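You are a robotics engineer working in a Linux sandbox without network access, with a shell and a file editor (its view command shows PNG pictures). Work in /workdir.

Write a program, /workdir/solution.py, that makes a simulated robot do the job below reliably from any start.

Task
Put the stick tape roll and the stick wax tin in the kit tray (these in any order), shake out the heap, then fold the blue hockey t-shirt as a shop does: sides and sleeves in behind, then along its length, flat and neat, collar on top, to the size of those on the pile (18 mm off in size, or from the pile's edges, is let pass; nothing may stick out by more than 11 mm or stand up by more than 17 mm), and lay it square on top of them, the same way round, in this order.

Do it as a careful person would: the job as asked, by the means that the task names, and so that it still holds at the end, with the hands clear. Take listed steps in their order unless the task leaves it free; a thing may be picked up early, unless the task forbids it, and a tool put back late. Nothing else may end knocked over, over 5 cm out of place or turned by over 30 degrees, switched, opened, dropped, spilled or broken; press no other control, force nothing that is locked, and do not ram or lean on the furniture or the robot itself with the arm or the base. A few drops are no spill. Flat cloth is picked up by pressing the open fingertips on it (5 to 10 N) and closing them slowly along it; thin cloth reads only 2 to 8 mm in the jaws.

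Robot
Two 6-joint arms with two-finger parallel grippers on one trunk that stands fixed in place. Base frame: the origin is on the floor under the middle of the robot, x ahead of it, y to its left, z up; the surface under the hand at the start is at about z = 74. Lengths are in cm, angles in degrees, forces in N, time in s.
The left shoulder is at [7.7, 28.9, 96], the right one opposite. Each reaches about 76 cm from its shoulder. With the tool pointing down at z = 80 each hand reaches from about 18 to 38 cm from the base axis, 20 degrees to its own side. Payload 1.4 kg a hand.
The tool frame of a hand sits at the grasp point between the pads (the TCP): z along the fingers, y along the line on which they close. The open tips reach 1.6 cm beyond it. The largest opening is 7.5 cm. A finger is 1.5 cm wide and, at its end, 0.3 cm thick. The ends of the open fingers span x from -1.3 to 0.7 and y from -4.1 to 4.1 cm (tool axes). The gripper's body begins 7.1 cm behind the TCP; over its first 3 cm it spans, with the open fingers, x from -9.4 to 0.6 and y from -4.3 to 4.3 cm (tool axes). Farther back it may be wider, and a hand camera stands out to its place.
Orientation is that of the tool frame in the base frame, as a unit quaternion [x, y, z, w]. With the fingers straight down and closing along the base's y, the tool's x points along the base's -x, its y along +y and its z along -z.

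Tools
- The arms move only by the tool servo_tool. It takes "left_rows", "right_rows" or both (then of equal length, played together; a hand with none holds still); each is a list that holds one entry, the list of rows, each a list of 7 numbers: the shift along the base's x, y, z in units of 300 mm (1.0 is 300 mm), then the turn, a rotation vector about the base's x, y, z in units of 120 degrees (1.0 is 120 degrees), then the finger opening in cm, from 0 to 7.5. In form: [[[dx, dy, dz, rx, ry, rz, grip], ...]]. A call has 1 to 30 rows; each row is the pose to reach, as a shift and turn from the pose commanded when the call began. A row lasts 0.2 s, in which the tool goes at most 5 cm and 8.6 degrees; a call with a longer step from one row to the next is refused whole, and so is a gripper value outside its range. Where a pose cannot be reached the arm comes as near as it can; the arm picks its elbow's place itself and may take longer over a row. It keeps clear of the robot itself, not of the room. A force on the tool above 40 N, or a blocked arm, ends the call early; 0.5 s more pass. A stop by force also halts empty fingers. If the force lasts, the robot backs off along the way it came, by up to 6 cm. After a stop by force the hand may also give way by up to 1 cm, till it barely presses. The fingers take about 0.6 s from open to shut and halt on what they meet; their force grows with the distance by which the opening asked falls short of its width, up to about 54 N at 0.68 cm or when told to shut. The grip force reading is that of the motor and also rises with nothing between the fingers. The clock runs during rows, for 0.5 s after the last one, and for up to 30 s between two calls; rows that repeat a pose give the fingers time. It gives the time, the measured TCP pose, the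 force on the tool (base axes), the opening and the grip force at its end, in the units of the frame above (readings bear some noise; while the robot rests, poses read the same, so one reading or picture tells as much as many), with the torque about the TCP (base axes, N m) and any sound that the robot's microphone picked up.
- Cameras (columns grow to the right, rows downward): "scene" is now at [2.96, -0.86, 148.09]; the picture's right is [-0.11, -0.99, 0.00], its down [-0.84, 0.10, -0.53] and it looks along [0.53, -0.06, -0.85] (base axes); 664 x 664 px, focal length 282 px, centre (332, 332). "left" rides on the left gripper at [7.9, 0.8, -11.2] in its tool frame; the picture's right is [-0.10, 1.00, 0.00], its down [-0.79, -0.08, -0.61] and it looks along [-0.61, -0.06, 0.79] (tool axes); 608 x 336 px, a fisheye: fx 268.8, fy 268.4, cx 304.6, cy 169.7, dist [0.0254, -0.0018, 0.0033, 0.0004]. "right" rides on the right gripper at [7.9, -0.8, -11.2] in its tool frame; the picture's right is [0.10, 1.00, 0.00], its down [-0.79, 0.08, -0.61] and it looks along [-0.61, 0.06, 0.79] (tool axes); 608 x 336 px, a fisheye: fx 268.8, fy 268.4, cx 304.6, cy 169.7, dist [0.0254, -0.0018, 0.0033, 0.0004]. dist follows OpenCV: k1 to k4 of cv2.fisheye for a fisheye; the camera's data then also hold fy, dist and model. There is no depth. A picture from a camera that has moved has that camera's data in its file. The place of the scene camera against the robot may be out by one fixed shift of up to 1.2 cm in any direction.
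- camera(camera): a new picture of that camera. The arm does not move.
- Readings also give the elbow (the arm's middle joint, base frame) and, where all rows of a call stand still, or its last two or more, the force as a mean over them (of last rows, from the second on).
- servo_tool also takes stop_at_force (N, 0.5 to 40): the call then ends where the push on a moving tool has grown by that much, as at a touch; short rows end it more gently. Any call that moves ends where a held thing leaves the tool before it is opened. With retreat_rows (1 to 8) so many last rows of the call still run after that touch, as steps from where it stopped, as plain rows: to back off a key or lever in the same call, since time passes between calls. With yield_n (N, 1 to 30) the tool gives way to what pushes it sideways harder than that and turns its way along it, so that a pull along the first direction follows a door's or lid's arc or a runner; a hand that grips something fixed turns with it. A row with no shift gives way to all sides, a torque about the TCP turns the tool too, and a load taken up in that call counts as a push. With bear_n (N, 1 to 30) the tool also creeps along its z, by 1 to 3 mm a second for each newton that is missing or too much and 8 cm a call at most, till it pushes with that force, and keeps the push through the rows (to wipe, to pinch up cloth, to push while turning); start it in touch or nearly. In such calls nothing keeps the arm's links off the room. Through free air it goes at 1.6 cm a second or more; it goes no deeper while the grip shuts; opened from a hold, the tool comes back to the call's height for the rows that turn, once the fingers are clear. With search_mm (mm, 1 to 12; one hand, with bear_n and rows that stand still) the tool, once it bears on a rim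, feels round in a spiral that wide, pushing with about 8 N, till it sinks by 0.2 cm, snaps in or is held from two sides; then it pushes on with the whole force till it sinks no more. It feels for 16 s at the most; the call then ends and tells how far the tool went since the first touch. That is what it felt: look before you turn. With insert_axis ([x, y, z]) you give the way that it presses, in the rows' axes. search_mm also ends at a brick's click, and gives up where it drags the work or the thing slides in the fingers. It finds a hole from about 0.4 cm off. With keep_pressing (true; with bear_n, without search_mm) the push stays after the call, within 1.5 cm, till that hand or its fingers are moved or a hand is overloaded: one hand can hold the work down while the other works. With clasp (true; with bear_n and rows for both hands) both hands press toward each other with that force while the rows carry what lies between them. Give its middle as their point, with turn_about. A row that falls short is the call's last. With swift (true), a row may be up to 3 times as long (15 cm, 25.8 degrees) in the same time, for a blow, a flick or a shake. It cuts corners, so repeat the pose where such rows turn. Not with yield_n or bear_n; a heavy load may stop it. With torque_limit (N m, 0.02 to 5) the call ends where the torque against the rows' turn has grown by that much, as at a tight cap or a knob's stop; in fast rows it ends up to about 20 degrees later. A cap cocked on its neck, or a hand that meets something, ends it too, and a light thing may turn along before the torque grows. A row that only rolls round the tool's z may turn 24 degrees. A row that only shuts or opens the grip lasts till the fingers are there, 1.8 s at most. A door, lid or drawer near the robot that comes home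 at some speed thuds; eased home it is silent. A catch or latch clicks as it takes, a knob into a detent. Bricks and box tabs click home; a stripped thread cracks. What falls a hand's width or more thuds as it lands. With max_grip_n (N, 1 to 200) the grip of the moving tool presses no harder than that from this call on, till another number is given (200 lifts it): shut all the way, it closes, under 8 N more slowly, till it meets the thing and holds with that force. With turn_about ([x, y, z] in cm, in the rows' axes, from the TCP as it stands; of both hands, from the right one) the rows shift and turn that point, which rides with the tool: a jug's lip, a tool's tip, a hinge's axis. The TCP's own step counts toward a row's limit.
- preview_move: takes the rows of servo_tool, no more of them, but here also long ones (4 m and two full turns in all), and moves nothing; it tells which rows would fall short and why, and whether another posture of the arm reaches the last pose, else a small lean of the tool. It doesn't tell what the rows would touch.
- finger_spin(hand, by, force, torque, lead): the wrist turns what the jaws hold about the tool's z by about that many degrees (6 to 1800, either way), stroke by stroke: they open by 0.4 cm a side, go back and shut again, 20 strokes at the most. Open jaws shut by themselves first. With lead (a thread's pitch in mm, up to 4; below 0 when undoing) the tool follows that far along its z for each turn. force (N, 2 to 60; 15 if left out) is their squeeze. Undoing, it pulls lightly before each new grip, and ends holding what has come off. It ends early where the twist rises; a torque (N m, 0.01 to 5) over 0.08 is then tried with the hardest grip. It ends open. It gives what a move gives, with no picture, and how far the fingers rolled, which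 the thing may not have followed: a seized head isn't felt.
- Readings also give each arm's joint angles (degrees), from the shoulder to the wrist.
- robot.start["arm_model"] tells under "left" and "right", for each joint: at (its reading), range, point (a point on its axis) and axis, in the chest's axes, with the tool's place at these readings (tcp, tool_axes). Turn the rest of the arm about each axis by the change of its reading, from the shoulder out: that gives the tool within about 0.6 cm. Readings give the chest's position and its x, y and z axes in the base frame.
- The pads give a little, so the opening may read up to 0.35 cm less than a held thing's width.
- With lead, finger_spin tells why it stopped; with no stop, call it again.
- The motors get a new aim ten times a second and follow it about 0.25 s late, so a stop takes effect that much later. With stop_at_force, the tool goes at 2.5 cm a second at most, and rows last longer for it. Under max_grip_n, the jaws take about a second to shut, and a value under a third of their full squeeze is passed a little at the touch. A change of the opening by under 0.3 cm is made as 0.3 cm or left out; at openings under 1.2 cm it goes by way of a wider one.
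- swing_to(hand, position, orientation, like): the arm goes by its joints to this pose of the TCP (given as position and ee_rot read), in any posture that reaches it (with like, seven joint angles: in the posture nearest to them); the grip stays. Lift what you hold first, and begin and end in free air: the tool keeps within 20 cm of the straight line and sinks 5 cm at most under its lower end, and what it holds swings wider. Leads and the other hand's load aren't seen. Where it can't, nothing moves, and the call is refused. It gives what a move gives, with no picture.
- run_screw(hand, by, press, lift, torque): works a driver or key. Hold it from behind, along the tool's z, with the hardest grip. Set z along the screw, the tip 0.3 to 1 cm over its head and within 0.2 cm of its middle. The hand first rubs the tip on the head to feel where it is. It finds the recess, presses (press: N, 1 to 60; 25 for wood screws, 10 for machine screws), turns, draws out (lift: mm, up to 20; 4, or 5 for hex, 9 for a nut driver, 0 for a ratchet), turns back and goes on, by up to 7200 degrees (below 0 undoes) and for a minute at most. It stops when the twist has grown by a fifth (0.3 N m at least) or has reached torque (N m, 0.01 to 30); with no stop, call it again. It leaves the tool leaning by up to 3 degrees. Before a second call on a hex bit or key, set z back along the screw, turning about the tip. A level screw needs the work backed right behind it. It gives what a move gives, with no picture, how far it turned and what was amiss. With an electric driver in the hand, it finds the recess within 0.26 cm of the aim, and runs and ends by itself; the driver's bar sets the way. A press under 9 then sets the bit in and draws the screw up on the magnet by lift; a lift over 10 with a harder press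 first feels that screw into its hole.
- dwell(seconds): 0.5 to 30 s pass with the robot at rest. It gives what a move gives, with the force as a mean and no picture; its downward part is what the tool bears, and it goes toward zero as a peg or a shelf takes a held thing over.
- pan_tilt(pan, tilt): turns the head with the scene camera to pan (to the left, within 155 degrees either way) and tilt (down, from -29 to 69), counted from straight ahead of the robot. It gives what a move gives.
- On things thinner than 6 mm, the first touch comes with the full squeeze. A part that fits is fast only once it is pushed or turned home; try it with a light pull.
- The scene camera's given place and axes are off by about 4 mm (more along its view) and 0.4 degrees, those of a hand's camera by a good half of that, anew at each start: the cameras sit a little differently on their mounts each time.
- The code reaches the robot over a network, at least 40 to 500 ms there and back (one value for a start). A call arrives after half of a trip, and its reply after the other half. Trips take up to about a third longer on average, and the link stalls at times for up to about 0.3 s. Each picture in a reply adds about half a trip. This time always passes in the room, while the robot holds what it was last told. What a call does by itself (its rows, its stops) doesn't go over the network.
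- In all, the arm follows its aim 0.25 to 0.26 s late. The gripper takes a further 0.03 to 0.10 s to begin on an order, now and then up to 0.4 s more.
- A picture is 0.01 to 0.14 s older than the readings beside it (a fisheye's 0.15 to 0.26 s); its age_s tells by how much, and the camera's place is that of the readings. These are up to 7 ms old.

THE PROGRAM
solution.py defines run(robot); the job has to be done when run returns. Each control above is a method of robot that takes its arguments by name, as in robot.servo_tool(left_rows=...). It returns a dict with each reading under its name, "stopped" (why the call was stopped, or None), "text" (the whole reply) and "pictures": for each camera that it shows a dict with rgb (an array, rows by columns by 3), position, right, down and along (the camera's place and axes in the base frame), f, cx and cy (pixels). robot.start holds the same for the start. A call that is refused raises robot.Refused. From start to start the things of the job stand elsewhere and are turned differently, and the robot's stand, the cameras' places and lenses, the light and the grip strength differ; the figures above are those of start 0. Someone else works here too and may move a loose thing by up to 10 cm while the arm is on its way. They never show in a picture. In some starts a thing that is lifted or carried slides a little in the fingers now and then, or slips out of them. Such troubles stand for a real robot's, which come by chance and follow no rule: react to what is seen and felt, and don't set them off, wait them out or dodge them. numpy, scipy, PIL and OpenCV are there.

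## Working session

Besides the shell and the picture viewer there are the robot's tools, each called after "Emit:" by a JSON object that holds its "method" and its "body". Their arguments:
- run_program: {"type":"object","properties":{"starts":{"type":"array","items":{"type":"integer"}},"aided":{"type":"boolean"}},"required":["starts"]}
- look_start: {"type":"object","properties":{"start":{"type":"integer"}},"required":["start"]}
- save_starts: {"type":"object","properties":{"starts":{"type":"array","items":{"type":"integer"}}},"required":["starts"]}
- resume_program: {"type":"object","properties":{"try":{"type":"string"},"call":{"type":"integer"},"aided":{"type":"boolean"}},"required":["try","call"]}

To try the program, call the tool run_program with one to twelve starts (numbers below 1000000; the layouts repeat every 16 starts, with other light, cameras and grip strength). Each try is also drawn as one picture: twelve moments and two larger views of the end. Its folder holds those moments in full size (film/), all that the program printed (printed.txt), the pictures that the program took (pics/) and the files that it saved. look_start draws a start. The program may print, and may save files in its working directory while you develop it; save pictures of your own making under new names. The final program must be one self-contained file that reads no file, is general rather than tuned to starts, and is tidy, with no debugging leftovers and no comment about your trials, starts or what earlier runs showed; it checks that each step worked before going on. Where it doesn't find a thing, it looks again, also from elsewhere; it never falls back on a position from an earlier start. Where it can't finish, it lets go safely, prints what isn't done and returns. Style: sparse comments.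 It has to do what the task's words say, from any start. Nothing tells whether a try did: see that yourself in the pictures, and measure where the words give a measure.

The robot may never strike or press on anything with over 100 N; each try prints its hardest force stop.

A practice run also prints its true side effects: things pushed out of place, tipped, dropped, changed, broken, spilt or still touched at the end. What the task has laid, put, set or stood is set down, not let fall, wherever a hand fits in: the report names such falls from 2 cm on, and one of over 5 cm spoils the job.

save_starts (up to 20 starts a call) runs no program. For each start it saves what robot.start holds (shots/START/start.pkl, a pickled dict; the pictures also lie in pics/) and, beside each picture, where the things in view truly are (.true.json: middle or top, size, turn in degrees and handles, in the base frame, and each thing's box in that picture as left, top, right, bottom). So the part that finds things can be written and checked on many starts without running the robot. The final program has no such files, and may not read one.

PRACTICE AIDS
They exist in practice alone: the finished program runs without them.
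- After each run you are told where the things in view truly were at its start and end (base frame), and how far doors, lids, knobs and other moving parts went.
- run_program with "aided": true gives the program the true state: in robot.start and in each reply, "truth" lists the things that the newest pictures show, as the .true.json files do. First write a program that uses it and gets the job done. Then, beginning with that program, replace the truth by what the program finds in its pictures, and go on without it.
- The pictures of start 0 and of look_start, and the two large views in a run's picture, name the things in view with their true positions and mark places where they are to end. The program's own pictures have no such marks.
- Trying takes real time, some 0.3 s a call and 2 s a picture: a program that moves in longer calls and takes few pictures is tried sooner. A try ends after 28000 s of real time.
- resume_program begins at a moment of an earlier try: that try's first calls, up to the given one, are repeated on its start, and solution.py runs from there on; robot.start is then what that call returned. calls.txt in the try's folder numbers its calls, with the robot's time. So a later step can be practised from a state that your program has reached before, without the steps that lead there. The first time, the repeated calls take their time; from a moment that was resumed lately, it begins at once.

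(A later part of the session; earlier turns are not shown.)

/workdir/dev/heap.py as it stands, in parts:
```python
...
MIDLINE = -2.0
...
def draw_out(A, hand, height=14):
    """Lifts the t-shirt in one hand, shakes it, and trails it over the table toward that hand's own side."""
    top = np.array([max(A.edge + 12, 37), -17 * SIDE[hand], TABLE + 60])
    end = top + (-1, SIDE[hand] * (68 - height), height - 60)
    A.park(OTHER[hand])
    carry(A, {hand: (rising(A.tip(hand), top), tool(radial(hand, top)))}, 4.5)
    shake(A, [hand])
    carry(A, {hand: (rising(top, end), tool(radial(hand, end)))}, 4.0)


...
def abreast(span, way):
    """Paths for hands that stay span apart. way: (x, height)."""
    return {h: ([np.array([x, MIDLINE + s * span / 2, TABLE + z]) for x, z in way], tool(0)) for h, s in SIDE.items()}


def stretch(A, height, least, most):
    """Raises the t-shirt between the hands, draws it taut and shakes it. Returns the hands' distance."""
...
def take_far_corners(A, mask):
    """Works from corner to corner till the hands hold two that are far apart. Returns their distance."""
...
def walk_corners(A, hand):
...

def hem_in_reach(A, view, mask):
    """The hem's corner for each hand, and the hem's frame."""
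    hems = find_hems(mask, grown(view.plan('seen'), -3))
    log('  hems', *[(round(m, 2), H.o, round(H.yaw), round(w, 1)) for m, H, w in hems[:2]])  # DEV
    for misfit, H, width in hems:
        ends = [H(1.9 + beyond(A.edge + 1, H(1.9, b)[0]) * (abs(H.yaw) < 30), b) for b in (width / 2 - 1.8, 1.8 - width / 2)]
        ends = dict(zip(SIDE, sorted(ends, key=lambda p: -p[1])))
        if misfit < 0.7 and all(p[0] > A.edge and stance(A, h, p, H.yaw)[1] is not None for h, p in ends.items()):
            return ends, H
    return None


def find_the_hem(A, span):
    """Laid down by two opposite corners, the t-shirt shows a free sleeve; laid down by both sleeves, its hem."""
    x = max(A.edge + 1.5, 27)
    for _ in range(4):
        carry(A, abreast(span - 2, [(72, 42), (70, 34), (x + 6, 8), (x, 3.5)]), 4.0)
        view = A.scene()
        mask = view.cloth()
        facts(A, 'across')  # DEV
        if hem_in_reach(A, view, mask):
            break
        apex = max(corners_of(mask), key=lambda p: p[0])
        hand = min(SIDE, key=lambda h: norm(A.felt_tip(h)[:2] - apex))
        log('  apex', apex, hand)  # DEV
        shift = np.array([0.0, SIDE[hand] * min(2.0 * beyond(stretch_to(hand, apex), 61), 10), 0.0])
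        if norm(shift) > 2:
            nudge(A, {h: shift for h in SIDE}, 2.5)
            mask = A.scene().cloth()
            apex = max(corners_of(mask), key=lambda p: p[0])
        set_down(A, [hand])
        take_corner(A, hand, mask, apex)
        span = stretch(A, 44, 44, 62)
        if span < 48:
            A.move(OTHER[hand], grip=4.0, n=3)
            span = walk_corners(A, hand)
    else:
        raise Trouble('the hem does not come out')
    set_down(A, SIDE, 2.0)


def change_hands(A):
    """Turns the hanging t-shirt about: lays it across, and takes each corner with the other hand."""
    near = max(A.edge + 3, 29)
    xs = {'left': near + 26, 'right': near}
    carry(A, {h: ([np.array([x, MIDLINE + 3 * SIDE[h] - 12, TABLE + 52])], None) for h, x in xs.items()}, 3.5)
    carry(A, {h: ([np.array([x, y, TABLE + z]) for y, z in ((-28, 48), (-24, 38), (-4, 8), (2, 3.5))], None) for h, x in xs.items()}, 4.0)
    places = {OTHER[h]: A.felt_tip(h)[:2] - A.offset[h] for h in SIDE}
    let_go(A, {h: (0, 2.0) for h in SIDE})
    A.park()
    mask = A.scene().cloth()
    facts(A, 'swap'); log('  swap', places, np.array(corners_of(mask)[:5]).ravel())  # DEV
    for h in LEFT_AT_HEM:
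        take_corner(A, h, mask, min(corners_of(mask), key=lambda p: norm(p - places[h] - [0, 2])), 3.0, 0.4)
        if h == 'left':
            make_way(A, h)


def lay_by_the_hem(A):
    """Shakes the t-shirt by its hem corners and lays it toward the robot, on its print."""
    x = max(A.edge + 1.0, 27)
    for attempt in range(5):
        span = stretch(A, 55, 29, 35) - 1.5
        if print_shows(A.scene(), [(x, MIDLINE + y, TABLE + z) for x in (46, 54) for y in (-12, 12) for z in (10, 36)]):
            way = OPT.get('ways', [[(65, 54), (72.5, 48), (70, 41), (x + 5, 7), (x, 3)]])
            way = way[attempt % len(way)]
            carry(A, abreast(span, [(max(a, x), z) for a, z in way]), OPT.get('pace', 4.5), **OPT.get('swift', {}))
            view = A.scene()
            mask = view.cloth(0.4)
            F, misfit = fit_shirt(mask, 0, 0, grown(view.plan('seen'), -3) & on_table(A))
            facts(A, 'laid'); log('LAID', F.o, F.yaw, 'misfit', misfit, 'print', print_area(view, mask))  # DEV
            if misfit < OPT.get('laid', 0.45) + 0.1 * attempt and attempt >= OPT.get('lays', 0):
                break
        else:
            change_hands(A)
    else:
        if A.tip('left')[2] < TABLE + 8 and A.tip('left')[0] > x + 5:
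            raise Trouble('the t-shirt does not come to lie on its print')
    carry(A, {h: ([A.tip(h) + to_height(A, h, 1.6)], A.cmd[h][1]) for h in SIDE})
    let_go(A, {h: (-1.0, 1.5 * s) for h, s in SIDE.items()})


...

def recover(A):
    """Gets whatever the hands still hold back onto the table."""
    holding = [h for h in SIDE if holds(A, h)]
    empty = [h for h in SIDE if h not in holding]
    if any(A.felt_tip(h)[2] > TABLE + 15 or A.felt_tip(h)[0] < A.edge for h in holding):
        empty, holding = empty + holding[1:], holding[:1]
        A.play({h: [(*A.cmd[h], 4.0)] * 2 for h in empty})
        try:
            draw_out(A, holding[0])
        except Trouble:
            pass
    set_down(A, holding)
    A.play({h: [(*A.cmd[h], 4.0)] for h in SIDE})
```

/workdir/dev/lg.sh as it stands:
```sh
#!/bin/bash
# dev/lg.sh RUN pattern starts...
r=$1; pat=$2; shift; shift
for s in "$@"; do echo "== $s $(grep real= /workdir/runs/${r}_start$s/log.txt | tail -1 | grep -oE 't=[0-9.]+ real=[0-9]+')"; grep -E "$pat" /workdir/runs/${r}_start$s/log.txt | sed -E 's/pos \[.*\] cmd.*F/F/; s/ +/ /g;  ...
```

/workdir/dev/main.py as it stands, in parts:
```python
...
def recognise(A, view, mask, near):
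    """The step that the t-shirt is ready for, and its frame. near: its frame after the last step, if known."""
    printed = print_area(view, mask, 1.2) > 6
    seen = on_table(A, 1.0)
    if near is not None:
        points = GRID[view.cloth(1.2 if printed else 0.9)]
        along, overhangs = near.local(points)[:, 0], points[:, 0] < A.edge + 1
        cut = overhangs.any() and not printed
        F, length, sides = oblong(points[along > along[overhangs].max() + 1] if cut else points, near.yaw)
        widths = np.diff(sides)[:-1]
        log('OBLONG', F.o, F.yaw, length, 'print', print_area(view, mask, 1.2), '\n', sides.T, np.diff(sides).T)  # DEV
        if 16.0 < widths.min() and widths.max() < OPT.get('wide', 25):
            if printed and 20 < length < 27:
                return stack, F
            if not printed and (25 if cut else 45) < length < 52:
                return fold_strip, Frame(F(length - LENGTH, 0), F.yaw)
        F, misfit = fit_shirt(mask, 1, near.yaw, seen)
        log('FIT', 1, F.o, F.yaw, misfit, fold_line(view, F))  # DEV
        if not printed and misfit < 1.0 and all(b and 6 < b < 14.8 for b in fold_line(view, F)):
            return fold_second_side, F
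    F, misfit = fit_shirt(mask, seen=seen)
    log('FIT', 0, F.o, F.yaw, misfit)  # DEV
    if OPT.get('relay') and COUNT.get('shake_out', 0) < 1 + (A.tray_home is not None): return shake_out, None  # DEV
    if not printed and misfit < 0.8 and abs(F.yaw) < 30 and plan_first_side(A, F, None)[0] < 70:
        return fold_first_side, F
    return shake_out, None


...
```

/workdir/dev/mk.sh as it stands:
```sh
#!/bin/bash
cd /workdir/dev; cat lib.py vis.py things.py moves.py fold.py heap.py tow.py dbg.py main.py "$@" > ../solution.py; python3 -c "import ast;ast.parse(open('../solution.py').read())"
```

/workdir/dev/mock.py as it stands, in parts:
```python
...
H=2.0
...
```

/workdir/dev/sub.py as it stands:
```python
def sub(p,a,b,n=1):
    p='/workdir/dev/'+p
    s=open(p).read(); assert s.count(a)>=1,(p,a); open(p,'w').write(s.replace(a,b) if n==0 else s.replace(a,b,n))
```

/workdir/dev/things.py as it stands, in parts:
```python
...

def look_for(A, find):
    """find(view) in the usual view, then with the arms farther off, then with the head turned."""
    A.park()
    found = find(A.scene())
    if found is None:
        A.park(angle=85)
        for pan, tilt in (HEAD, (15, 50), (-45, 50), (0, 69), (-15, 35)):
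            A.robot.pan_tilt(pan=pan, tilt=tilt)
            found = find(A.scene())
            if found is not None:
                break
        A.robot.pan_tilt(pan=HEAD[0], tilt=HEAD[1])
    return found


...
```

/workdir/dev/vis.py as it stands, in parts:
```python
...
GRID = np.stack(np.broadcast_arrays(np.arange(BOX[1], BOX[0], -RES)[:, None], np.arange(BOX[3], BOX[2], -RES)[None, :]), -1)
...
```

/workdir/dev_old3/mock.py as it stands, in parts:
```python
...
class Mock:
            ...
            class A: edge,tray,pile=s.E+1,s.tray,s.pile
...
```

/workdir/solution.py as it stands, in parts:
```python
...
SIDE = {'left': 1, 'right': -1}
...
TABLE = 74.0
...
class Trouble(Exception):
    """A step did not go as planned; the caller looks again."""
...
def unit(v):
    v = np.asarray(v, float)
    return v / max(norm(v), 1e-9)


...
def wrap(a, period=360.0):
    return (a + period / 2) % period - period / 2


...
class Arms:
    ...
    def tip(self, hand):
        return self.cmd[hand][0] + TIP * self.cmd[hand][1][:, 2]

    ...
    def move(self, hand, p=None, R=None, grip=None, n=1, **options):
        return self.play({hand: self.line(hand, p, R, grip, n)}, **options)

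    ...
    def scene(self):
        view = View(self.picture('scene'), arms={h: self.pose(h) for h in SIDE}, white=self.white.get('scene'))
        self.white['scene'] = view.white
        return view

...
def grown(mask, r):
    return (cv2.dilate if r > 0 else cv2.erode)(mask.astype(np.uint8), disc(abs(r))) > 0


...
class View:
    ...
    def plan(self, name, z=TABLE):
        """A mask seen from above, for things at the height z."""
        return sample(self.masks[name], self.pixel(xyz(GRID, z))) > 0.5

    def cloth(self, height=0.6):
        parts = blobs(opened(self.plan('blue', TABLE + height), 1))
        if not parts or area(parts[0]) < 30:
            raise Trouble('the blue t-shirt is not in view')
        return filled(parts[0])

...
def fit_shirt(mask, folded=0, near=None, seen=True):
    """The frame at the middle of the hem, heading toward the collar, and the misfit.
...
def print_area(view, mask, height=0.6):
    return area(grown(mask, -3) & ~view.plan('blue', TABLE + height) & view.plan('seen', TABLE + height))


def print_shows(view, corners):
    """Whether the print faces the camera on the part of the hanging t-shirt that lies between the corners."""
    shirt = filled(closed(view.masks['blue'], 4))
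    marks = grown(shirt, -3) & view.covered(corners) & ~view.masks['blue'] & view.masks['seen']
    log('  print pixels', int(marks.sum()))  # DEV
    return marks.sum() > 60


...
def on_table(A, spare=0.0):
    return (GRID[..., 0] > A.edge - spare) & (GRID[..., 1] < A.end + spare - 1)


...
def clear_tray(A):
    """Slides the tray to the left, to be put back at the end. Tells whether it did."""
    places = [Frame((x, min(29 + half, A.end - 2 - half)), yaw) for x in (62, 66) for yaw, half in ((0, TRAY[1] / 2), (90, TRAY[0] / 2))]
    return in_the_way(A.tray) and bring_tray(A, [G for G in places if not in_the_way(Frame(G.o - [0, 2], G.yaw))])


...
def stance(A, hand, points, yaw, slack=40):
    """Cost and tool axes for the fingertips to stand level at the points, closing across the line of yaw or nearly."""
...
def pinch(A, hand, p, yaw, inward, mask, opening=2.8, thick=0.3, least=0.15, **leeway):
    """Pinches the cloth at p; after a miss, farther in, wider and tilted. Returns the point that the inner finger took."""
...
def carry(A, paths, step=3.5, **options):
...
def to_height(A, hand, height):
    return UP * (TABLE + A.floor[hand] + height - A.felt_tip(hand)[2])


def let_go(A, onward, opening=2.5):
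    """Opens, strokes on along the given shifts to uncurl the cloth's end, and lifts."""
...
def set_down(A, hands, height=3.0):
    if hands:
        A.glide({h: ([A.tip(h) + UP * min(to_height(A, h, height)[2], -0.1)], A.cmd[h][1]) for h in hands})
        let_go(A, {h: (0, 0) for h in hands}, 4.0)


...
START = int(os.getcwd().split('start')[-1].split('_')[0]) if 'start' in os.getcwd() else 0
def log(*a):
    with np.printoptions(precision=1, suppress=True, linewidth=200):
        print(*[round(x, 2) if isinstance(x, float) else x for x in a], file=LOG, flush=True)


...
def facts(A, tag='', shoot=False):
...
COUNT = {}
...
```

```bash
cd /workdir/dev; python3 - <<'E'
from sub import sub
s=open('heap.py').read()
a=s.index('def lay_by_the_hem'); b=s.index('def recover')
s=s[:a]+'''def hang_by_the_hem(A):
    """Returns the hands' distance, or None if the print cannot be made to face the robot."""
    for turned in (False, True):
        if turned:
            change_hands(A)
        span = stretch(A, 55, 29, 35) - 1.5
        if print_shows(A.scene(), [(x, MIDLINE + y, TABLE + z) for x in (46, 54) for y in (-12, 12) for z in (10, 36)]):
            return span
    return None


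def lay_by_the_hem(A, mask, ends, H):
    """Shakes the t-shirt by its hem corners and lays it on its print. Where it won't lie open, the hands keep it."""
    for h, p in ends.items():
        pinch(A, h, p, H.yaw, 0.5 * unit(H(12, 0) - p), mask)
    x = max(A.edge + 1.0, 27)
    for attempt, limit in enumerate(OPT.get('limits', (0.45, 0.6, 0.8))):
        span = hang_by_the_hem(A)
        if span is None:
            break
        for way, step, swift in OPT['ways'][attempt % len(OPT['ways'])]:
            carry(A, abreast(span, [(max(a, x + (z > 5) * 4), z) for a, z in way]), step, **({'swift': True} if swift else {}))
        view = A.scene()
        mask = view.cloth(0.4)
        F, misfit = fit_shirt(mask, 0, 0, grown(view.plan('seen'), -3) & on_table(A))
        facts(A, 'laid'); log('LAID', F.o, F.yaw, 'misfit', misfit, 'print', print_area(view, mask))  # DEV
        if misfit < limit:
            carry(A, {h: ([A.tip(h) + to_height(A, h, 1.6)], A.cmd[h][1]) for h in SIDE})
            let_go(A, {h: (-1.0, 1.5 * s) for h, s in SIDE.items()})
            return True
    return False


def shake_out(A, view, mask, _):
    if clear_tray(A):
        return None
    hem = hem_in_reach(A, view, mask, (0, 180))
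    if not hem:
        span = take_far_corners(A, mask)
    elif lay_by_the_hem(A, mask, *hem):
        return None
    else:
        A.move('right', grip=4.0, n=3)
        span = walk_corners(A, 'left')
    if not lay_by_the_hem(A, *find_the_hem(A, span)):
        raise Trouble('the t-shirt does not lie open')
    return None


'''+s[b:]
s=s.replace("def hem_in_reach(A, view, mask):","def hem_in_reach(A, view, mask, headings):")
s=s.replace("        if misfit < 0.7 and all(p[0] > A.edge and stance(A, h, p, H.yaw)[1] is not None for h, p in ends.items()):","        if (misfit < 0.7 and min(abs(wrap(H.yaw - a)) for a in headings) < 35\n                and all(p[0] > A.edge and stance(A, h, p, H.yaw)[1] is not None for h, p in ends.items())):")
s=s.replace('''        if hem_in_reach(A, view, mask):
            break
''','''        hem = hem_in_reach(A, view, mask, (180,))
        if hem:
            set_down(A, SIDE, 2.0)
            return mask, *hem
''')
s=s.replace('''    else:
        raise Trouble('the hem does not come out')
    set_down(A, SIDE, 2.0)
''','''    raise Trouble('the hem does not come out')
''')
s=s.replace("end = top + (-1, SIDE[hand] * (68 - height), height - 60)","end = top + (-1, SIDE[hand] * (50 - 0.5 * (height - 14)), height - 60)")
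s=s.replace('''    carry(A, {h: ([np.array([x, MIDLINE + 3 * SIDE[h] - 12, TABLE + 52])], None) for h, x in xs.items()}, 3.5)
    carry(A, {h: ([np.array([x, y, TABLE + z]) for y, z in ((-28, 48), (-24, 38), (-4, 8), (2, 3.5))], None) for h, x in xs.items()}, 4.0)
''','''    carry(A, {h: ([np.array([x, 3 * SIDE[h] - 12, TABLE + 51])], None) for h, x in xs.items()}, 3.5)
    carry(A, {h: ([np.array([x, y, TABLE + z]) for y, z in ((-20, 45), (-20, 36), (-4, 8), (2, 3.5))], None) for h, x in xs.items()}, 4.0)
''')
open('heap.py','w').write(s)
sub('main.py',"COUNT.get('shake_out', 0) < 1 + (A.tray_home is not None)","not COUNT.get('laid')")
sub('heap.py',"        facts(A, 'laid');","        COUNT['laid'] = 1; facts(A, 'laid');")
E
cat > o1.py <<'E'


_down = [(0, 7), (0, 3)]
_ways = [[([(65, 54), (72.5, 48), (71, 41), *_down], 4.5, 0)],
         [([(71, 50.5)], 4.5, 0), ([(73, 47), (73, 41), *_down], 3.5, 0)],
         [([(60, 55), (70, 51), (74, 44), (72, 36), (60, 27)], 9.0, 1), (_down, 4.0, 0)],
         [([(62, 55), (72, 49), (76, 43), (74, 34), *_down], 4.8, 0)]]
OPT = dict(real=4000, tow=[((2.4, 2.4), 7.2, None), ((1.7, 3.0), 4.6, 90)][START % 2], relay=START % 16 in (7, 9), ways=_ways)
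if START % 16 == 7: OPT.update(limits=(0, 0, 0, 0.6, 0.8, 0.9))
if START % 16 == 9: OPT.update(limits=(0, 0, 0, 0.6, 0.8, 0.9), ways=_ways[::-1])
E
./mk.sh o1.py; cd /workdir; sed -i "s/^OPT = dict(real=4000/OPT = dict(real=100/" solution.py; (timeout 500 python3 dev/mock.py 7 > /tmp/m1.txt 2>&1 &) ; timeout 500 python3 dev/mock.py 8 > /tmp/m2.txt 2>&1; sleep 8; cat /tmp/m1.txt /tmp/m2.txt | cut -c1-170 | head -30; W=130 dev/lg.sh mock 'Error|TROUBLE|MARK|DONE|File|TRAY|HOME|LAID|TAUT|apex|place|END|print pix|TIME' 7 8 | head -90; dev/mk.sh o1.py
```

```text
start 7 time 607 real 105
Trying again: no corner has come out
Trying again: the cloth does not come up in the fingers
Trying again: the t-shirt does not lie open
  t=407 right row 1/4 margin -0.5 p [61.5  2.6 77.6] q [ 29.  86.  14.  44.  98. -11.] dq 40
  t=409 right row 0/4 margin -1.2 p [61.7  2.8 75.6] q [ 29.  88.  14.  42.  98. -11.] dq 0
  t=409 right row 1/4 margin -1.2 p [61.7  2.8 75.6] q [ 29.  88.  14.  42.  98. -11.] dq 0
  t=409 right row 2/4 margin -1.2 p [61.7  2.8 75.6] q [ 29.  88.  14.  42.  98. -11.] dq 0
  t=409 right row 3/4 margin -1.2 p [61.7  2.8 75.6] q [ 29.  88.  14.  42.  98. -11.] dq 0
  t=410 right row 0/4 margin -1.2 p [61.7  2.8 75.6] q [ 29.  88.  14.  42.  98. -11.] dq 0
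  t=410 right row 1/4 margin -1.2 p [61.7  2.8 75.6] q [ 29.  88.  14.  42.  98. -11.] dq 0
  t=410 right row 2/4 margin -1.2 p [61.7  2.8 75.6] q [ 29.  88.  14.  42.  98. -11.] dq 0
  t=411 right row 3/4 margin -1.2 p [61.7  2.8 75.6] q [ 29.  88.  14.  42.  98. -11.] dq 0
Trying again: the cloth does not come up in the fingers
start 8 time 693 real 105
== 7 t=602.8 real=106
MARK shake_out 7
TRAY [58.1 26.5] -30.5 to [62. 35.5] 0.0 grip [50.2 23.9] -30.5 [56.5 29.3] 0.0 pitch 9 cost 16.75
MARK shake_out 23
TAUT 35.0 True 0.35 0.35
 print pixels 717
LAID [16.2 1.7] -13.0 misfit 0.6 print 0.0
TAUT 35.0 True 0.35 0.35
 print pixels 738
LAID [ 20.4 -11. ] 21.25 misfit 0.61 print 0.0
TAUT 35.0 True 0.35 0.35
 print pixels 732
LAID [12.2 2.5] -12.75 misfit 0.51 print 0.0
TAUT 35.0 True 0.35 0.35
 print pixels 805
LAID [13.9 0.6] -11.5 misfit 0.56 print 0.0
MARK shake_out 73
TAUT 33.5 True 0.35 0.35
 print pixels 687
LAID [18.8 5.7] -18.0 misfit 0.55 print 0.0
TAUT 35.0 True 0.35 0.35
 print pixels 757
LAID [17.4 -2. ] -5.0 misfit 0.61 print 0.0
TAUT 35.0 True 0.35 0.35
 print pixels 748
LAID [13.4 0.9] -10.0 misfit 0.56 print 3.12
TAUT 35.0 True 0.35 0.35
 print pixels 752
LAID [14.2 3.6] -15.0 misfit 0.58 print 0.0
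MARK shake_out 123
TAUT 35.0 True 0.35 0.35
 print pixels 752
LAID [16.2 1.7] -13.0 misfit 0.61 print 0.0
TAUT 35.0 True 0.35 0.35
 print pixels 729
LAID [17.5 -0.8] -6.0 misfit 0.65 print 0.0
TAUT 35.0 True 0.35 0.35
 print pixels 748
LAID [13. 3.1] -15.5 misfit 0.68 print 0.0
TAUT 35.0 True 0.35 0.35
 print pixels 750
LAID [16.7 3.5] -14.0 misfit 0.61 print 0.0
TAUT 35.0 True 0.35 0.35
 print pixels 773
LAID [16. -5.8] 13.0 misfit 0.57 print 0.0
MARK shake_out 181
TAUT 33.5 True 0.35 0.35
 print pixels 687
LAID [17.5 -2.4] 5.0 misfit 0.58 print 0.0
TAUT 34.99 True 0.35 0.35
 print pixels 757
LAID [18.6 -3.3] 2.0 misfit 0.64 print 0.0
TAUT 35.0 True 0.35 0.35
 print pixels 759
LAID [11.8 -5.7] 10.0 misfit 0.61 print 2.62
TAUT 35.0 True 0.35 0.35
 print pixels 772
LAID [14.3 -7.4] 16.0 misfit 0.59 print 0.0
MARK shake_out 231
TAUT 34.99 True 0.35 0.35
 print pixels 752
LAID [16.4 2.7] -14.0 misfit 0.6 print 0.0
TAUT 35.0 True 0.35 0.35
 print pixels 745
LAID [17.3 0.4] -7.0 misfit 0.64 print 0.0
TAUT 35.0 True 0.35 0.35
 print pixels 760
LAID [11.9 0.8] -12.0 misfit 0.52 print 0.0
TAUT 35.0 True 0.35 0.35
 print pixels 743
LAID [16.4 2.7] -13.25 misfit 0.59 print 0.0
MARK shake_out 281
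TAUT 35.0 True 0.35 0.35
 print pixels 703
LAID [16.3 2.4] -13.0 misfit 0.58 print 0.0
TAUT 35.0 True 0.35 0.35
 print pixels 708
LAID [17.7 0.2] -2.0 misfit 0.66 print 0.0
TAUT 35.0 True 0.35 0.35
 print pixels 711
LAID [12.4 -1.3] -8.0 misfit 0.52 print 1.56
TAUT 35.0 True 0.35 0.35
 print pixels 704
LAID [14.2 2.1] -13.0 misfit 0.57 print 0.0
MARK shake_out 331
TAUT 33.5 True 0.35 0.35
 print pixels 680
LAID [18.1 4.7] -18.0 misfit 0.55 print 0.0
TAUT 34.99 True 0.35 0.35
 print pixels 770
```

```bash
cd /workdir/dev; python3 - <<'E'
from sub import sub
sub('heap.py',"F, misfit = fit_shirt(mask, 0, 0, grown(view.plan('seen'), -3) & on_table(A))","F, misfit = fit_shirt(mask, 0, 0, grown(view.plan('seen'), -3) & ~overhang(A))")
sub('main.py',"seen = on_table(A, 1.0)","seen = ~overhang(A)")
sub('things.py',"def look_for(A, find):","def overhang(A):\n    return np.abs(GRID[..., 0] - A.edge + 3) < 3\n\n\ndef look_for(A, find):")
E
./mk.sh o1.py
```

```text
(no output)
```

Emit:
{"method": "run_program", "body": {"starts": [2,3,4,12,1,15,7,9,0,5,8,10], "aided": true}}

```text
start 2: the program ran to its end; ended at 317 s after 222 calls; force stops 0; side effects: none; picture: runs/022_start2/film.png
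truly, at the start (base frame, cm): stick tape roll middle [30.1, 26.8, 75.2], turned -71.0 degrees; tray top [46.3, 19.0, 74.4], turned -109.0 degrees; stick wax tin middle [28.3, 17.9, 75.2], turned 87.0 degrees; blue hockey t-shirt middle [48.8, -18.3, 74.2], its own corners (two of the hem, then the upper outer ends) [[22.8, -36.6, 74.2], [22.8, -0.1, 74.2], [61.4, 9.1, 74.3], [61.5, -45.7, 74.3]], the middle of its top edge [71.2, -18.3, 74.2], 100% lying open; kit tray middle [46.3, 19.0, 75.7], turned -109.0 degrees
truly, at the end (base frame, cm): stick tape roll middle [42.2, 21.0, 75.6], turned -88.0 degrees; tray top [46.3, 19.0, 74.4], turned -109.0 degrees; stick wax tin middle [49.0, 18.0, 75.6], turned 99.0 degrees; blue hockey t-shirt middle [42.3, -64.8, 79.6], its own corners (two of the hem, then the upper outer ends) [[44.2, -53.6, 76.5], [54.0, -66.6, 79.3], [41.6, -68.7, 79.1], [44.5, -64.6, 78.6]], the middle of its top edge [52.9, -62.8, 78.7], 27% lying open; folded red t-shirt middle [44.4, -66.3, 77.1], turned -73.0 degrees; folded grey t-shirt middle [44.3, -65.3, 75.0], turned -75.0 degrees; kit tray middle [46.3, 19.0, 75.7], turned -109.0 degrees
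Trying again: the tape roll is not where it was

start 3: the program ran to its end; ended at 274 s after 197 calls; force stops 0; side effects: none; picture: runs/022_start3/film.png
truly, at the start (base frame, cm): stick tape roll middle [32.9, 15.5, 75.2], turned 45.0 degrees; tray top [59.5, 16.4, 74.4], turned -57.0 degrees; stick wax tin middle [42.6, 18.5, 75.2], turned -119.0 degrees; blue hockey t-shirt middle [54.3, -22.3, 74.2], its own corners (two of the hem, then the upper outer ends) [[28.0, -40.1, 74.2], [28.7, -3.6, 74.3], [67.5, 4.9, 74.3], [66.5, -50.0, 74.3]], the middle of its top edge [76.7, -22.7, 74.2], 100% lying open; kit tray middle [59.5, 16.4, 75.7], turned -57.0 degrees
truly, at the end (base frame, cm): stick tape roll middle [62.2, 19.7, 75.6], turned 64.0 degrees; tray top [59.9, 17.6, 74.4], turned -55.0 degrees; stick wax tin middle [56.9, 16.1, 75.6], turned -118.0 degrees; blue hockey t-shirt middle [51.5, -65.9, 79.4], its own corners (two of the hem, then the upper outer ends) [[61.5, -63.2, 78.8], [61.3, -70.7, 79.0], [54.1, -62.6, 79.6], [52.5, -64.1, 78.7]], the middle of its top edge [63.8, -68.3, 79.1], 28% lying open; folded red t-shirt middle [49.9, -67.3, 77.1], turned -86.0 degrees; folded grey t-shirt middle [50.2, -66.5, 75.0], turned -88.0 degrees

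start 4: the program ran to its end; ended at 329 s after 202 calls; force stops 0; side effects: none; picture: runs/022_start4/film.png
truly, at the start (base frame, cm): stick tape roll middle [44.8, 32.4, 75.2], turned -88.0 degrees; tray top [53.6, 17.0, 74.4], turned -104.0 degrees; stick wax tin middle [27.9, 17.0, 75.2], turned -88.0 degrees; blue hockey t-shirt middle [52.2, -19.3, 74.2], its own corners (two of the hem, then the upper outer ends) [[25.7, -36.9, 74.2], [26.7, -0.4, 74.3], [65.6, 7.8, 74.3], [64.1, -47.1, 74.3]], the middle of its top edge [74.6, -19.9, 74.2], 100% lying open; kit tray middle [53.6, 17.0, 75.7], turned -104.0 degrees
truly, at the end (base frame, cm): stick tape roll middle [56.5, 17.9, 75.6], turned -107.0 degrees; tray top [54.0, 18.5, 74.4], turned -103.0 degrees; stick wax tin middle [50.1, 20.0, 75.6], turned -75.0 degrees; blue hockey t-shirt middle [41.9, -62.9, 79.6], its own corners (two of the hem, then the upper outer ends) [[51.8, -57.4, 79.0], [51.9, -64.8, 79.7], [46.9, -58.7, 80.4], [44.6, -60.0, 78.8]], the middle of its top edge [53.5, -64.4, 79.8], 27% lying open; folded red t-shirt middle [43.6, -63.6, 77.1], turned -73.0 degrees; folded grey t-shirt middle [43.5, -62.7, 75.0], turned -76.0 degrees

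start 12: the program ran to its end; ended at 309 s after 203 calls; force stops 0; side effects: none; picture: runs/022_start12/film.png
truly, at the start (base frame, cm): stick tape roll middle [33.7, 25.4, 75.2], turned -117.0 degrees; tray top [48.9, 12.5, 74.4], turned -86.0 degrees; stick wax tin middle [34.7, 11.7, 75.2], turned -77.0 degrees; blue hockey t-shirt middle [52.2, -17.6, 74.2], its own corners (two of the hem, then the upper outer ends) [[25.5, -34.7, 74.2], [27.0, 1.7, 74.3], [66.0, 9.3, 74.3], [63.8, -45.5, 74.3]], the middle of its top edge [74.6, -18.5, 74.2], 100% lying open; kit tray middle [48.9, 12.5, 75.7], turned -86.0 degrees
truly, at the end (base frame, cm): stick tape roll middle [51.3, 12.8, 75.6], turned -127.0 degrees; tray top [48.7, 12.5, 74.4], turned -86.0 degrees; stick wax tin middle [44.2, 12.3, 75.6], turned -70.0 degrees; blue hockey t-shirt middle [46.1, -60.4, 79.3], its own corners (two of the hem, then the upper outer ends) [[54.4, -50.9, 79.1], [56.6, -58.3, 79.0], [47.1, -56.3, 78.7], [44.5, -58.0, 78.6]], the middle of its top edge [57.3, -57.4, 79.0], 28% lying open; folded red t-shirt middle [48.1, -62.2, 77.1], turned -66.0 degrees; folded grey t-shirt middle [47.8, -61.9, 75.0], turned -68.0 degrees

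start 1: the program ran to its end; ended at 362 s after 227 calls; force stops 0; side effects: none; picture: runs/022_start1/film.png
truly, at the start (base frame, cm): stick tape roll middle [41.0, 16.4, 75.2], turned -103.0 degrees; tray top [61.0, 10.6, 74.4], turned -61.0 degrees; stick wax tin middle [39.8, 4.1, 75.2], turned -100.0 degrees; blue hockey t-shirt middle [52.4, -29.2, 74.2], its own corners (two of the hem, then the upper outer ends) [[26.3, -47.3, 74.2], [26.5, -10.8, 74.3], [65.2, -1.9, 74.3], [64.9, -56.7, 74.3]], the middle of its top edge [74.8, -29.4, 74.2], 100% lying open
truly, at the end (base frame, cm): stick tape roll middle [64.0, 12.2, 75.6], turned -100.0 degrees; tray top [61.8, 10.8, 74.4], turned -59.0 degrees; stick wax tin middle [57.7, 8.4, 75.6], turned -86.0 degrees; blue hockey t-shirt middle [46.6, -73.0, 79.3], its own corners (two of the hem, then the upper outer ends) [[54.3, -65.0, 79.0], [56.9, -70.0, 79.1], [48.7, -67.7, 79.4], [50.1, -73.4, 79.0]], the middle of its top edge [57.8, -69.5, 79.2], 28% lying open; folded red t-shirt middle [45.4, -72.9, 77.1], turned -63.0 degrees; folded grey t-shirt middle [45.1, -72.6, 75.0], turned -66.0 degrees
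Trying again: a finger came down on the tray

start 15: the program ran to its end; ended at 358 s after 222 calls; force stops 0; side effects: none; picture: runs/022_start15/film.png
truly, at the start (base frame, cm): stick tape roll middle [26.6, -3.1, 75.2], turned -73.0 degrees; tray top [44.8, 10.5, 74.4], turned -86.0 degrees; stick wax tin middle [40.5, -6.0, 75.2], turned -55.0 degrees; blue hockey t-shirt middle [45.6, -33.6, 74.2], its own corners (two of the hem, then the upper outer ends) [[19.0, -50.8, 74.2], [20.3, -14.4, 74.3], [59.3, -6.6, 74.3], [57.3, -61.4, 74.3]], the middle of its top edge [68.0, -34.4, 74.2], 100% lying open; kit tray middle [44.8, 10.5, 75.7], turned -86.0 degrees
truly, at the end (base frame, cm): stick tape roll middle [49.4, 11.5, 75.6], turned -43.0 degrees; tray top [45.5, 11.6, 74.4], turned -83.0 degrees; stick wax tin middle [42.2, 11.2, 75.6], turned -43.0 degrees; blue hockey t-shirt middle [39.1, -80.3, 79.4], its own corners (two of the hem, then the upper outer ends) [[48.7, -76.6, 79.0], [49.5, -80.4, 79.7], [41.2, -89.6, 78.5], [36.9, -74.7, 79.8]], the middle of its top edge [50.3, -80.0, 80.0], 28% lying open; folded red t-shirt middle [38.1, -81.1, 77.1], turned -78.0 degrees; folded grey t-shirt middle [38.1, -80.1, 75.0], turned -80.0 degrees

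start 7: the program ran to its end; ended at 457 s after 268 calls; force stops 0; side effects: none; picture: runs/022_start7/film.png
truly, at the start (base frame, cm): stick tape roll middle [38.3, 30.4, 75.2], turned -95.0 degrees; tray top [56.7, 25.1, 74.4], turned -120.0 degrees; stick wax tin middle [33.3, 20.3, 75.2], turned -127.0 degrees; blue hockey t-shirt middle [51.5, -13.6, 74.2], its own corners (two of the hem, then the upper outer ends) [[24.7, -30.6, 74.2], [26.5, 5.8, 74.2], [65.5, 13.1, 74.3], [62.8, -41.7, 74.3]], the middle of its top edge [73.9, -14.7, 74.2], 100% lying open; kit tray middle [56.7, 25.1, 75.7], turned -120.0 degrees
truly, at the end (base frame, cm): stick tape roll middle [59.0, 25.7, 75.6], turned -103.0 degrees; tray top [56.2, 26.7, 74.4], turned -116.0 degrees; stick wax tin middle [52.8, 28.6, 75.6], turned -116.0 degrees; blue hockey t-shirt middle [37.2, 9.7, 75.8], its own corners (two of the hem, then the upper outer ends) [[31.7, -13.4, 74.4], [42.9, 6.4, 74.2], [35.5, 36.1, 74.4], [41.1, -11.7, 74.9]], the middle of its top edge [43.3, 15.0, 74.1], 35% lying open; folded red t-shirt middle [58.1, -62.1, 77.1], turned -109.0 degrees; folded grey t-shirt middle [58.0, -61.6, 75.0], turned -111.0 degrees; kit tray middle [56.2, 26.7, 75.7], turned -116.0 degrees
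Trying again: the wax tin is not where it was

start 9: the program ran to its end; ended at 466 s after 296 calls; force stops 0; side effects: none; picture: runs/022_start9/film.png
truly, at the start (base frame, cm): stick tape roll middle [30.9, 19.3, 75.2], turned -74.0 degrees; tray top [59.4, 25.3, 74.4], turned -113.0 degrees; stick wax tin middle [38.6, 11.0, 75.2], turned -91.0 degrees; blue hockey t-shirt middle [51.8, -17.5, 74.2], its own corners (two of the hem, then the upper outer ends) [[24.6, -33.9, 74.2], [27.1, 2.5, 74.3], [66.3, 9.0, 74.3], [62.6, -45.7, 74.3]], the middle of its top edge [74.1, -19.0, 74.2], 100% lying open; kit tray middle [59.4, 25.3, 75.7], turned -113.0 degrees
truly, at the end (base frame, cm): stick tape roll middle [62.9, 26.0, 75.6], turned -53.0 degrees; tray top [59.6, 26.6, 74.4], turned -109.0 degrees; stick wax tin middle [56.6, 27.8, 75.6], turned -61.0 degrees; blue hockey t-shirt middle [49.8, 0.1, 74.5], its own corners (two of the hem, then the upper outer ends) [[25.2, -18.2, 74.2], [25.6, 14.2, 74.2], [60.5, 15.1, 74.1], [63.7, -16.5, 74.1]], the middle of its top edge [71.6, 1.3, 74.2], 90% lying open; folded red t-shirt middle [53.3, -64.3, 77.1], turned -91.0 degrees; folded grey t-shirt middle [53.0, -64.1, 75.0], turned -94.0 degrees

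start 0: the program ran to its end; ended at 485 s after 220 calls; force stops 0; side effects: none; picture: runs/022_start0/film.png
truly, at the start (base frame, cm): stick tape roll middle [41.2, 23.4, 75.2], turned -72.0 degrees; tray top [59.9, 3.8, 74.4], turned -76.0 degrees; stick wax tin middle [41.3, -0.2, 75.2], turned 177.0 degrees; blue hockey t-shirt middle [45.1, -17.3, 77.2], its own corners (two of the hem, then the upper outer ends) [[42.8, -23.3, 74.1], [45.5, -16.2, 74.1], [55.3, -11.0, 74.1], [50.6, -23.6, 74.1]], the middle of its top edge [56.7, -14.8, 74.3], 18% lying open; kit tray middle [59.9, 3.8, 75.7], turned -76.0 degrees
truly, at the end (base frame, cm): stick tape roll middle [57.3, 2.1, 75.6], turned -41.0 degrees; tray top [60.6, 3.3, 74.4], turned -72.0 degrees; stick wax tin middle [63.8, 4.1, 75.6], turned -124.0 degrees; blue hockey t-shirt middle [39.3, 8.2, 76.1], its own corners (two of the hem, then the upper outer ends) [[46.0, 18.0, 74.2], [37.6, 27.0, 74.2], [41.0, 2.9, 75.3], [42.1, -10.7, 75.8]], the middle of its top edge [35.5, -3.0, 74.2], 32% lying open; folded red t-shirt middle [48.9, -53.5, 77.1], turned -95.0 degrees; folded grey t-shirt middle [48.6, -53.6, 75.0], turned -97.0 degrees

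start 5: the program ran to its end; ended at 449 s after 230 calls; force stops 0; side effects: none; picture: runs/022_start5/film.png
truly, at the start (base frame, cm): stick tape roll middle [50.2, 4.6, 75.2], turned -80.0 degrees; tray top [68.7, 3.3, 74.4], turned -120.0 degrees; stick wax tin middle [43.4, -5.6, 75.2], turned -56.0 degrees; blue hockey t-shirt middle [45.8, -26.0, 77.0], its own corners (two of the hem, then the upper outer ends) [[38.2, -23.5, 74.2], [44.6, -28.8, 74.5], [44.1, -34.5, 74.1], [40.8, -16.8, 74.1]], the middle of its top edge [55.5, -29.0, 74.9], 18% lying open
truly, at the end (base frame, cm): stick tape roll middle [65.1, 7.2, 75.6], turned -78.0 degrees; tray top [69.2, 5.5, 74.4], turned -119.0 degrees; stick wax tin middle [70.0, 2.6, 75.6], turned -39.0 degrees; blue hockey t-shirt middle [41.2, 5.7, 75.7], its own corners (two of the hem, then the upper outer ends) [[48.6, 14.2, 74.2], [41.4, 32.8, 74.8], [38.8, 1.4, 74.6], [49.3, -10.4, 76.6]], the middle of its top edge [36.0, -10.8, 74.4], 36% lying open; folded red t-shirt middle [56.8, -70.2, 77.1], turned -91.0 degrees; folded grey t-shirt middle [56.5, -70.0, 75.0], turned -94.0 degrees

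start 8: the program ran to its end; ended at 448 s after 242 calls; force stops 0; side effects: none; picture: runs/022_start8/film.png
truly, at the start (base frame, cm): stick tape roll middle [44.0, 14.1, 75.2], turned -113.0 degrees; tray top [62.2, 12.6, 74.4], turned -129.0 degrees; stick wax tin middle [42.2, 5.3, 75.2], turned 72.0 degrees; blue hockey t-shirt middle [46.0, -17.9, 77.2], its own corners (two of the hem, then the upper outer ends) [[47.3, -24.1, 74.1], [45.8, -16.8, 74.1], [51.1, -7.0, 74.1], [54.0, -20.2, 74.1]], the middle of its top edge [54.4, -9.5, 74.3], 18% lying open
truly, at the end (base frame, cm): stick tape roll middle [64.3, 11.2, 75.6], turned -109.0 degrees; tray top [62.8, 12.9, 74.4], turned -131.0 degrees; stick wax tin middle [59.3, 15.9, 75.6], turned 88.0 degrees; blue hockey t-shirt middle [42.1, 12.8, 75.4], its own corners (two of the hem, then the upper outer ends) [[34.3, 8.6, 76.5], [39.2, 30.0, 77.4], [42.3, 15.0, 74.4], [47.9, -13.0, 74.9]], the middle of its top edge [41.1, 1.7, 74.3], 40% lying open; folded red t-shirt middle [62.0, -57.5, 77.1], turned -111.0 degrees; folded grey t-shirt middle [61.9, -57.0, 75.0], turned -113.0 degrees
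Trying again: the t-shirt does not lie open

start 10: the program ran to its end; ended at 430 s after 226 calls; force stops 0; side effects: none; picture: runs/022_start10/film.png
truly, at the start (base frame, cm): stick tape roll middle [42.3, 22.6, 75.2], turned -60.0 degrees; tray top [49.9, 2.0, 74.4], turned -95.0 degrees; stick wax tin middle [31.0, -3.3, 75.2], turned 149.0 degrees; blue hockey t-shirt middle [42.0, -20.6, 77.0], its own corners (two of the hem, then the upper outer ends) [[49.8, -18.4, 74.2], [41.5, -17.7, 74.5], [38.6, -12.7, 74.1], [51.4, -25.4, 74.1]], the middle of its top edge [32.4, -23.6, 74.9], 17% lying open; kit tray middle [49.9, 2.0, 75.7], turned -95.0 degrees
truly, at the end (base frame, cm): stick tape roll middle [52.0, 1.1, 75.6], turned -79.0 degrees; tray top [49.3, 1.9, 74.4], turned -94.0 degrees; stick wax tin middle [46.1, 2.7, 75.6], turned 167.0 degrees; blue hockey t-shirt middle [34.8, 7.7, 75.7], its own corners (two of the hem, then the upper outer ends) [[31.6, 16.5, 74.3], [41.3, 32.2, 75.6], [37.9, 6.4, 74.1], [33.2, -17.4, 74.3]], the middle of its top edge [29.5, -3.5, 75.0], 33% lying open; folded red t-shirt middle [43.6, -71.1, 77.1], turned -114.0 degrees; folded grey t-shirt middle [43.5, -70.3, 75.0], turned -116.0 degrees
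```

```bash
cd /workdir; ls dev; wc -l dev/*.py; cat dev/o1.py; cat dev/lg.sh
```

```text
all.py
common.py
dbg.py
e1.py
e2.py
e3.py
e4.py
e5.py
e6.py
e7.py
e8.py
e9.py
fin.py
fitcol.py
fitcol2.py
fitcol3.py
fitcol4.py
fitcol5.py
fitcol6.py
fold.py
heap.py
lg.sh
lib.py
main.py
matplotlib_free.py
mk.sh
mock.py
moves.py
o1.py
o2.py
probe.py
probe2.py
probe_old.py
show.py
sub.py
t2.py
t_things.py
t_vis.py
things.py
tow.py
util.py
v1.py
v2.py
vis.py
    24 dev/all.py
    84 dev/common.py
    71 dev/dbg.py
    32 dev/e1.py
     6 dev/e2.py
    30 dev/e3.py
    46 dev/e4.py
   212 dev/e5.py
   243 dev/e6.py
    23 dev/e7.py
    20 dev/e8.py
    19 dev/e9.py
    15 dev/fin.py
    30 dev/fitcol.py
    31 dev/fitcol2.py
    17 dev/fitcol3.py
    25 dev/fitcol4.py
    37 dev/fitcol5.py
    16 dev/fitcol6.py
   205 dev/fold.py
   212 dev/heap.py
   388 dev/lib.py
    78 dev/main.py
     2 dev/matplotlib_free.py
   138 dev/mock.py
   165 dev/moves.py
    10 dev/o1.py
     3 dev/o2.py
    42 dev/probe.py
    15 dev/probe2.py
    36 dev/probe_old.py
    19 dev/show.py
     3 dev/sub.py
    10 dev/t2.py
    13 dev/t_things.py
     6 dev/t_vis.py
   247 dev/things.py
   102 dev/tow.py
    18 dev/util.py
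    10 dev/v1.py
     7 dev/v2.py
   373 dev/vis.py
  3083 total


_down = [(0, 7), (0, 3)]
_ways = [[([(65, 54), (72.5, 48), (71, 41), *_down], 4.5, 0)],
         [([(71, 50.5)], 4.5, 0), ([(73, 47), (73, 41), *_down], 3.5, 0)],
         [([(60, 55), (70, 51), (74, 44), (72, 36), (60, 27)], 9.0, 1), (_down, 4.0, 0)],
         [([(62, 55), (72, 49), (76, 43), (74, 34), *_down], 4.8, 0)]]
OPT = dict(real=4000, tow=[((2.4, 2.4), 7.2, None), ((1.7, 3.0), 4.6, 90)][START % 2], relay=START % 16 in (7, 9), ways=_ways)
if START % 16 == 7: OPT.update(limits=(0, 0, 0, 0.6, 0.8, 0.9))
if START % 16 == 9: OPT.update(limits=(0, 0, 0, 0.6, 0.8, 0.9), ways=_ways[::-1])
#!/bin/bash
# dev/lg.sh RUN pattern starts...
r=$1; pat=$2; shift; shift
for s in "$@"; do echo "== $s $(grep real= /workdir/runs/${r}_start$s/log.txt | tail -1 | grep -oE 't=[0-9.]+ real=[0-9]+')"; grep -E "$pat" /workdir/runs/${r}_start$s/log.txt | sed -E 's/pos \[.*\] cmd.*F/F/; s/ +/ /g; s/([0-9]\.[0-9]{2})[0-9]+/\1/g; s/out of reach, approached as far as the arm can//' | cut -c1-${W:-140}; done
```

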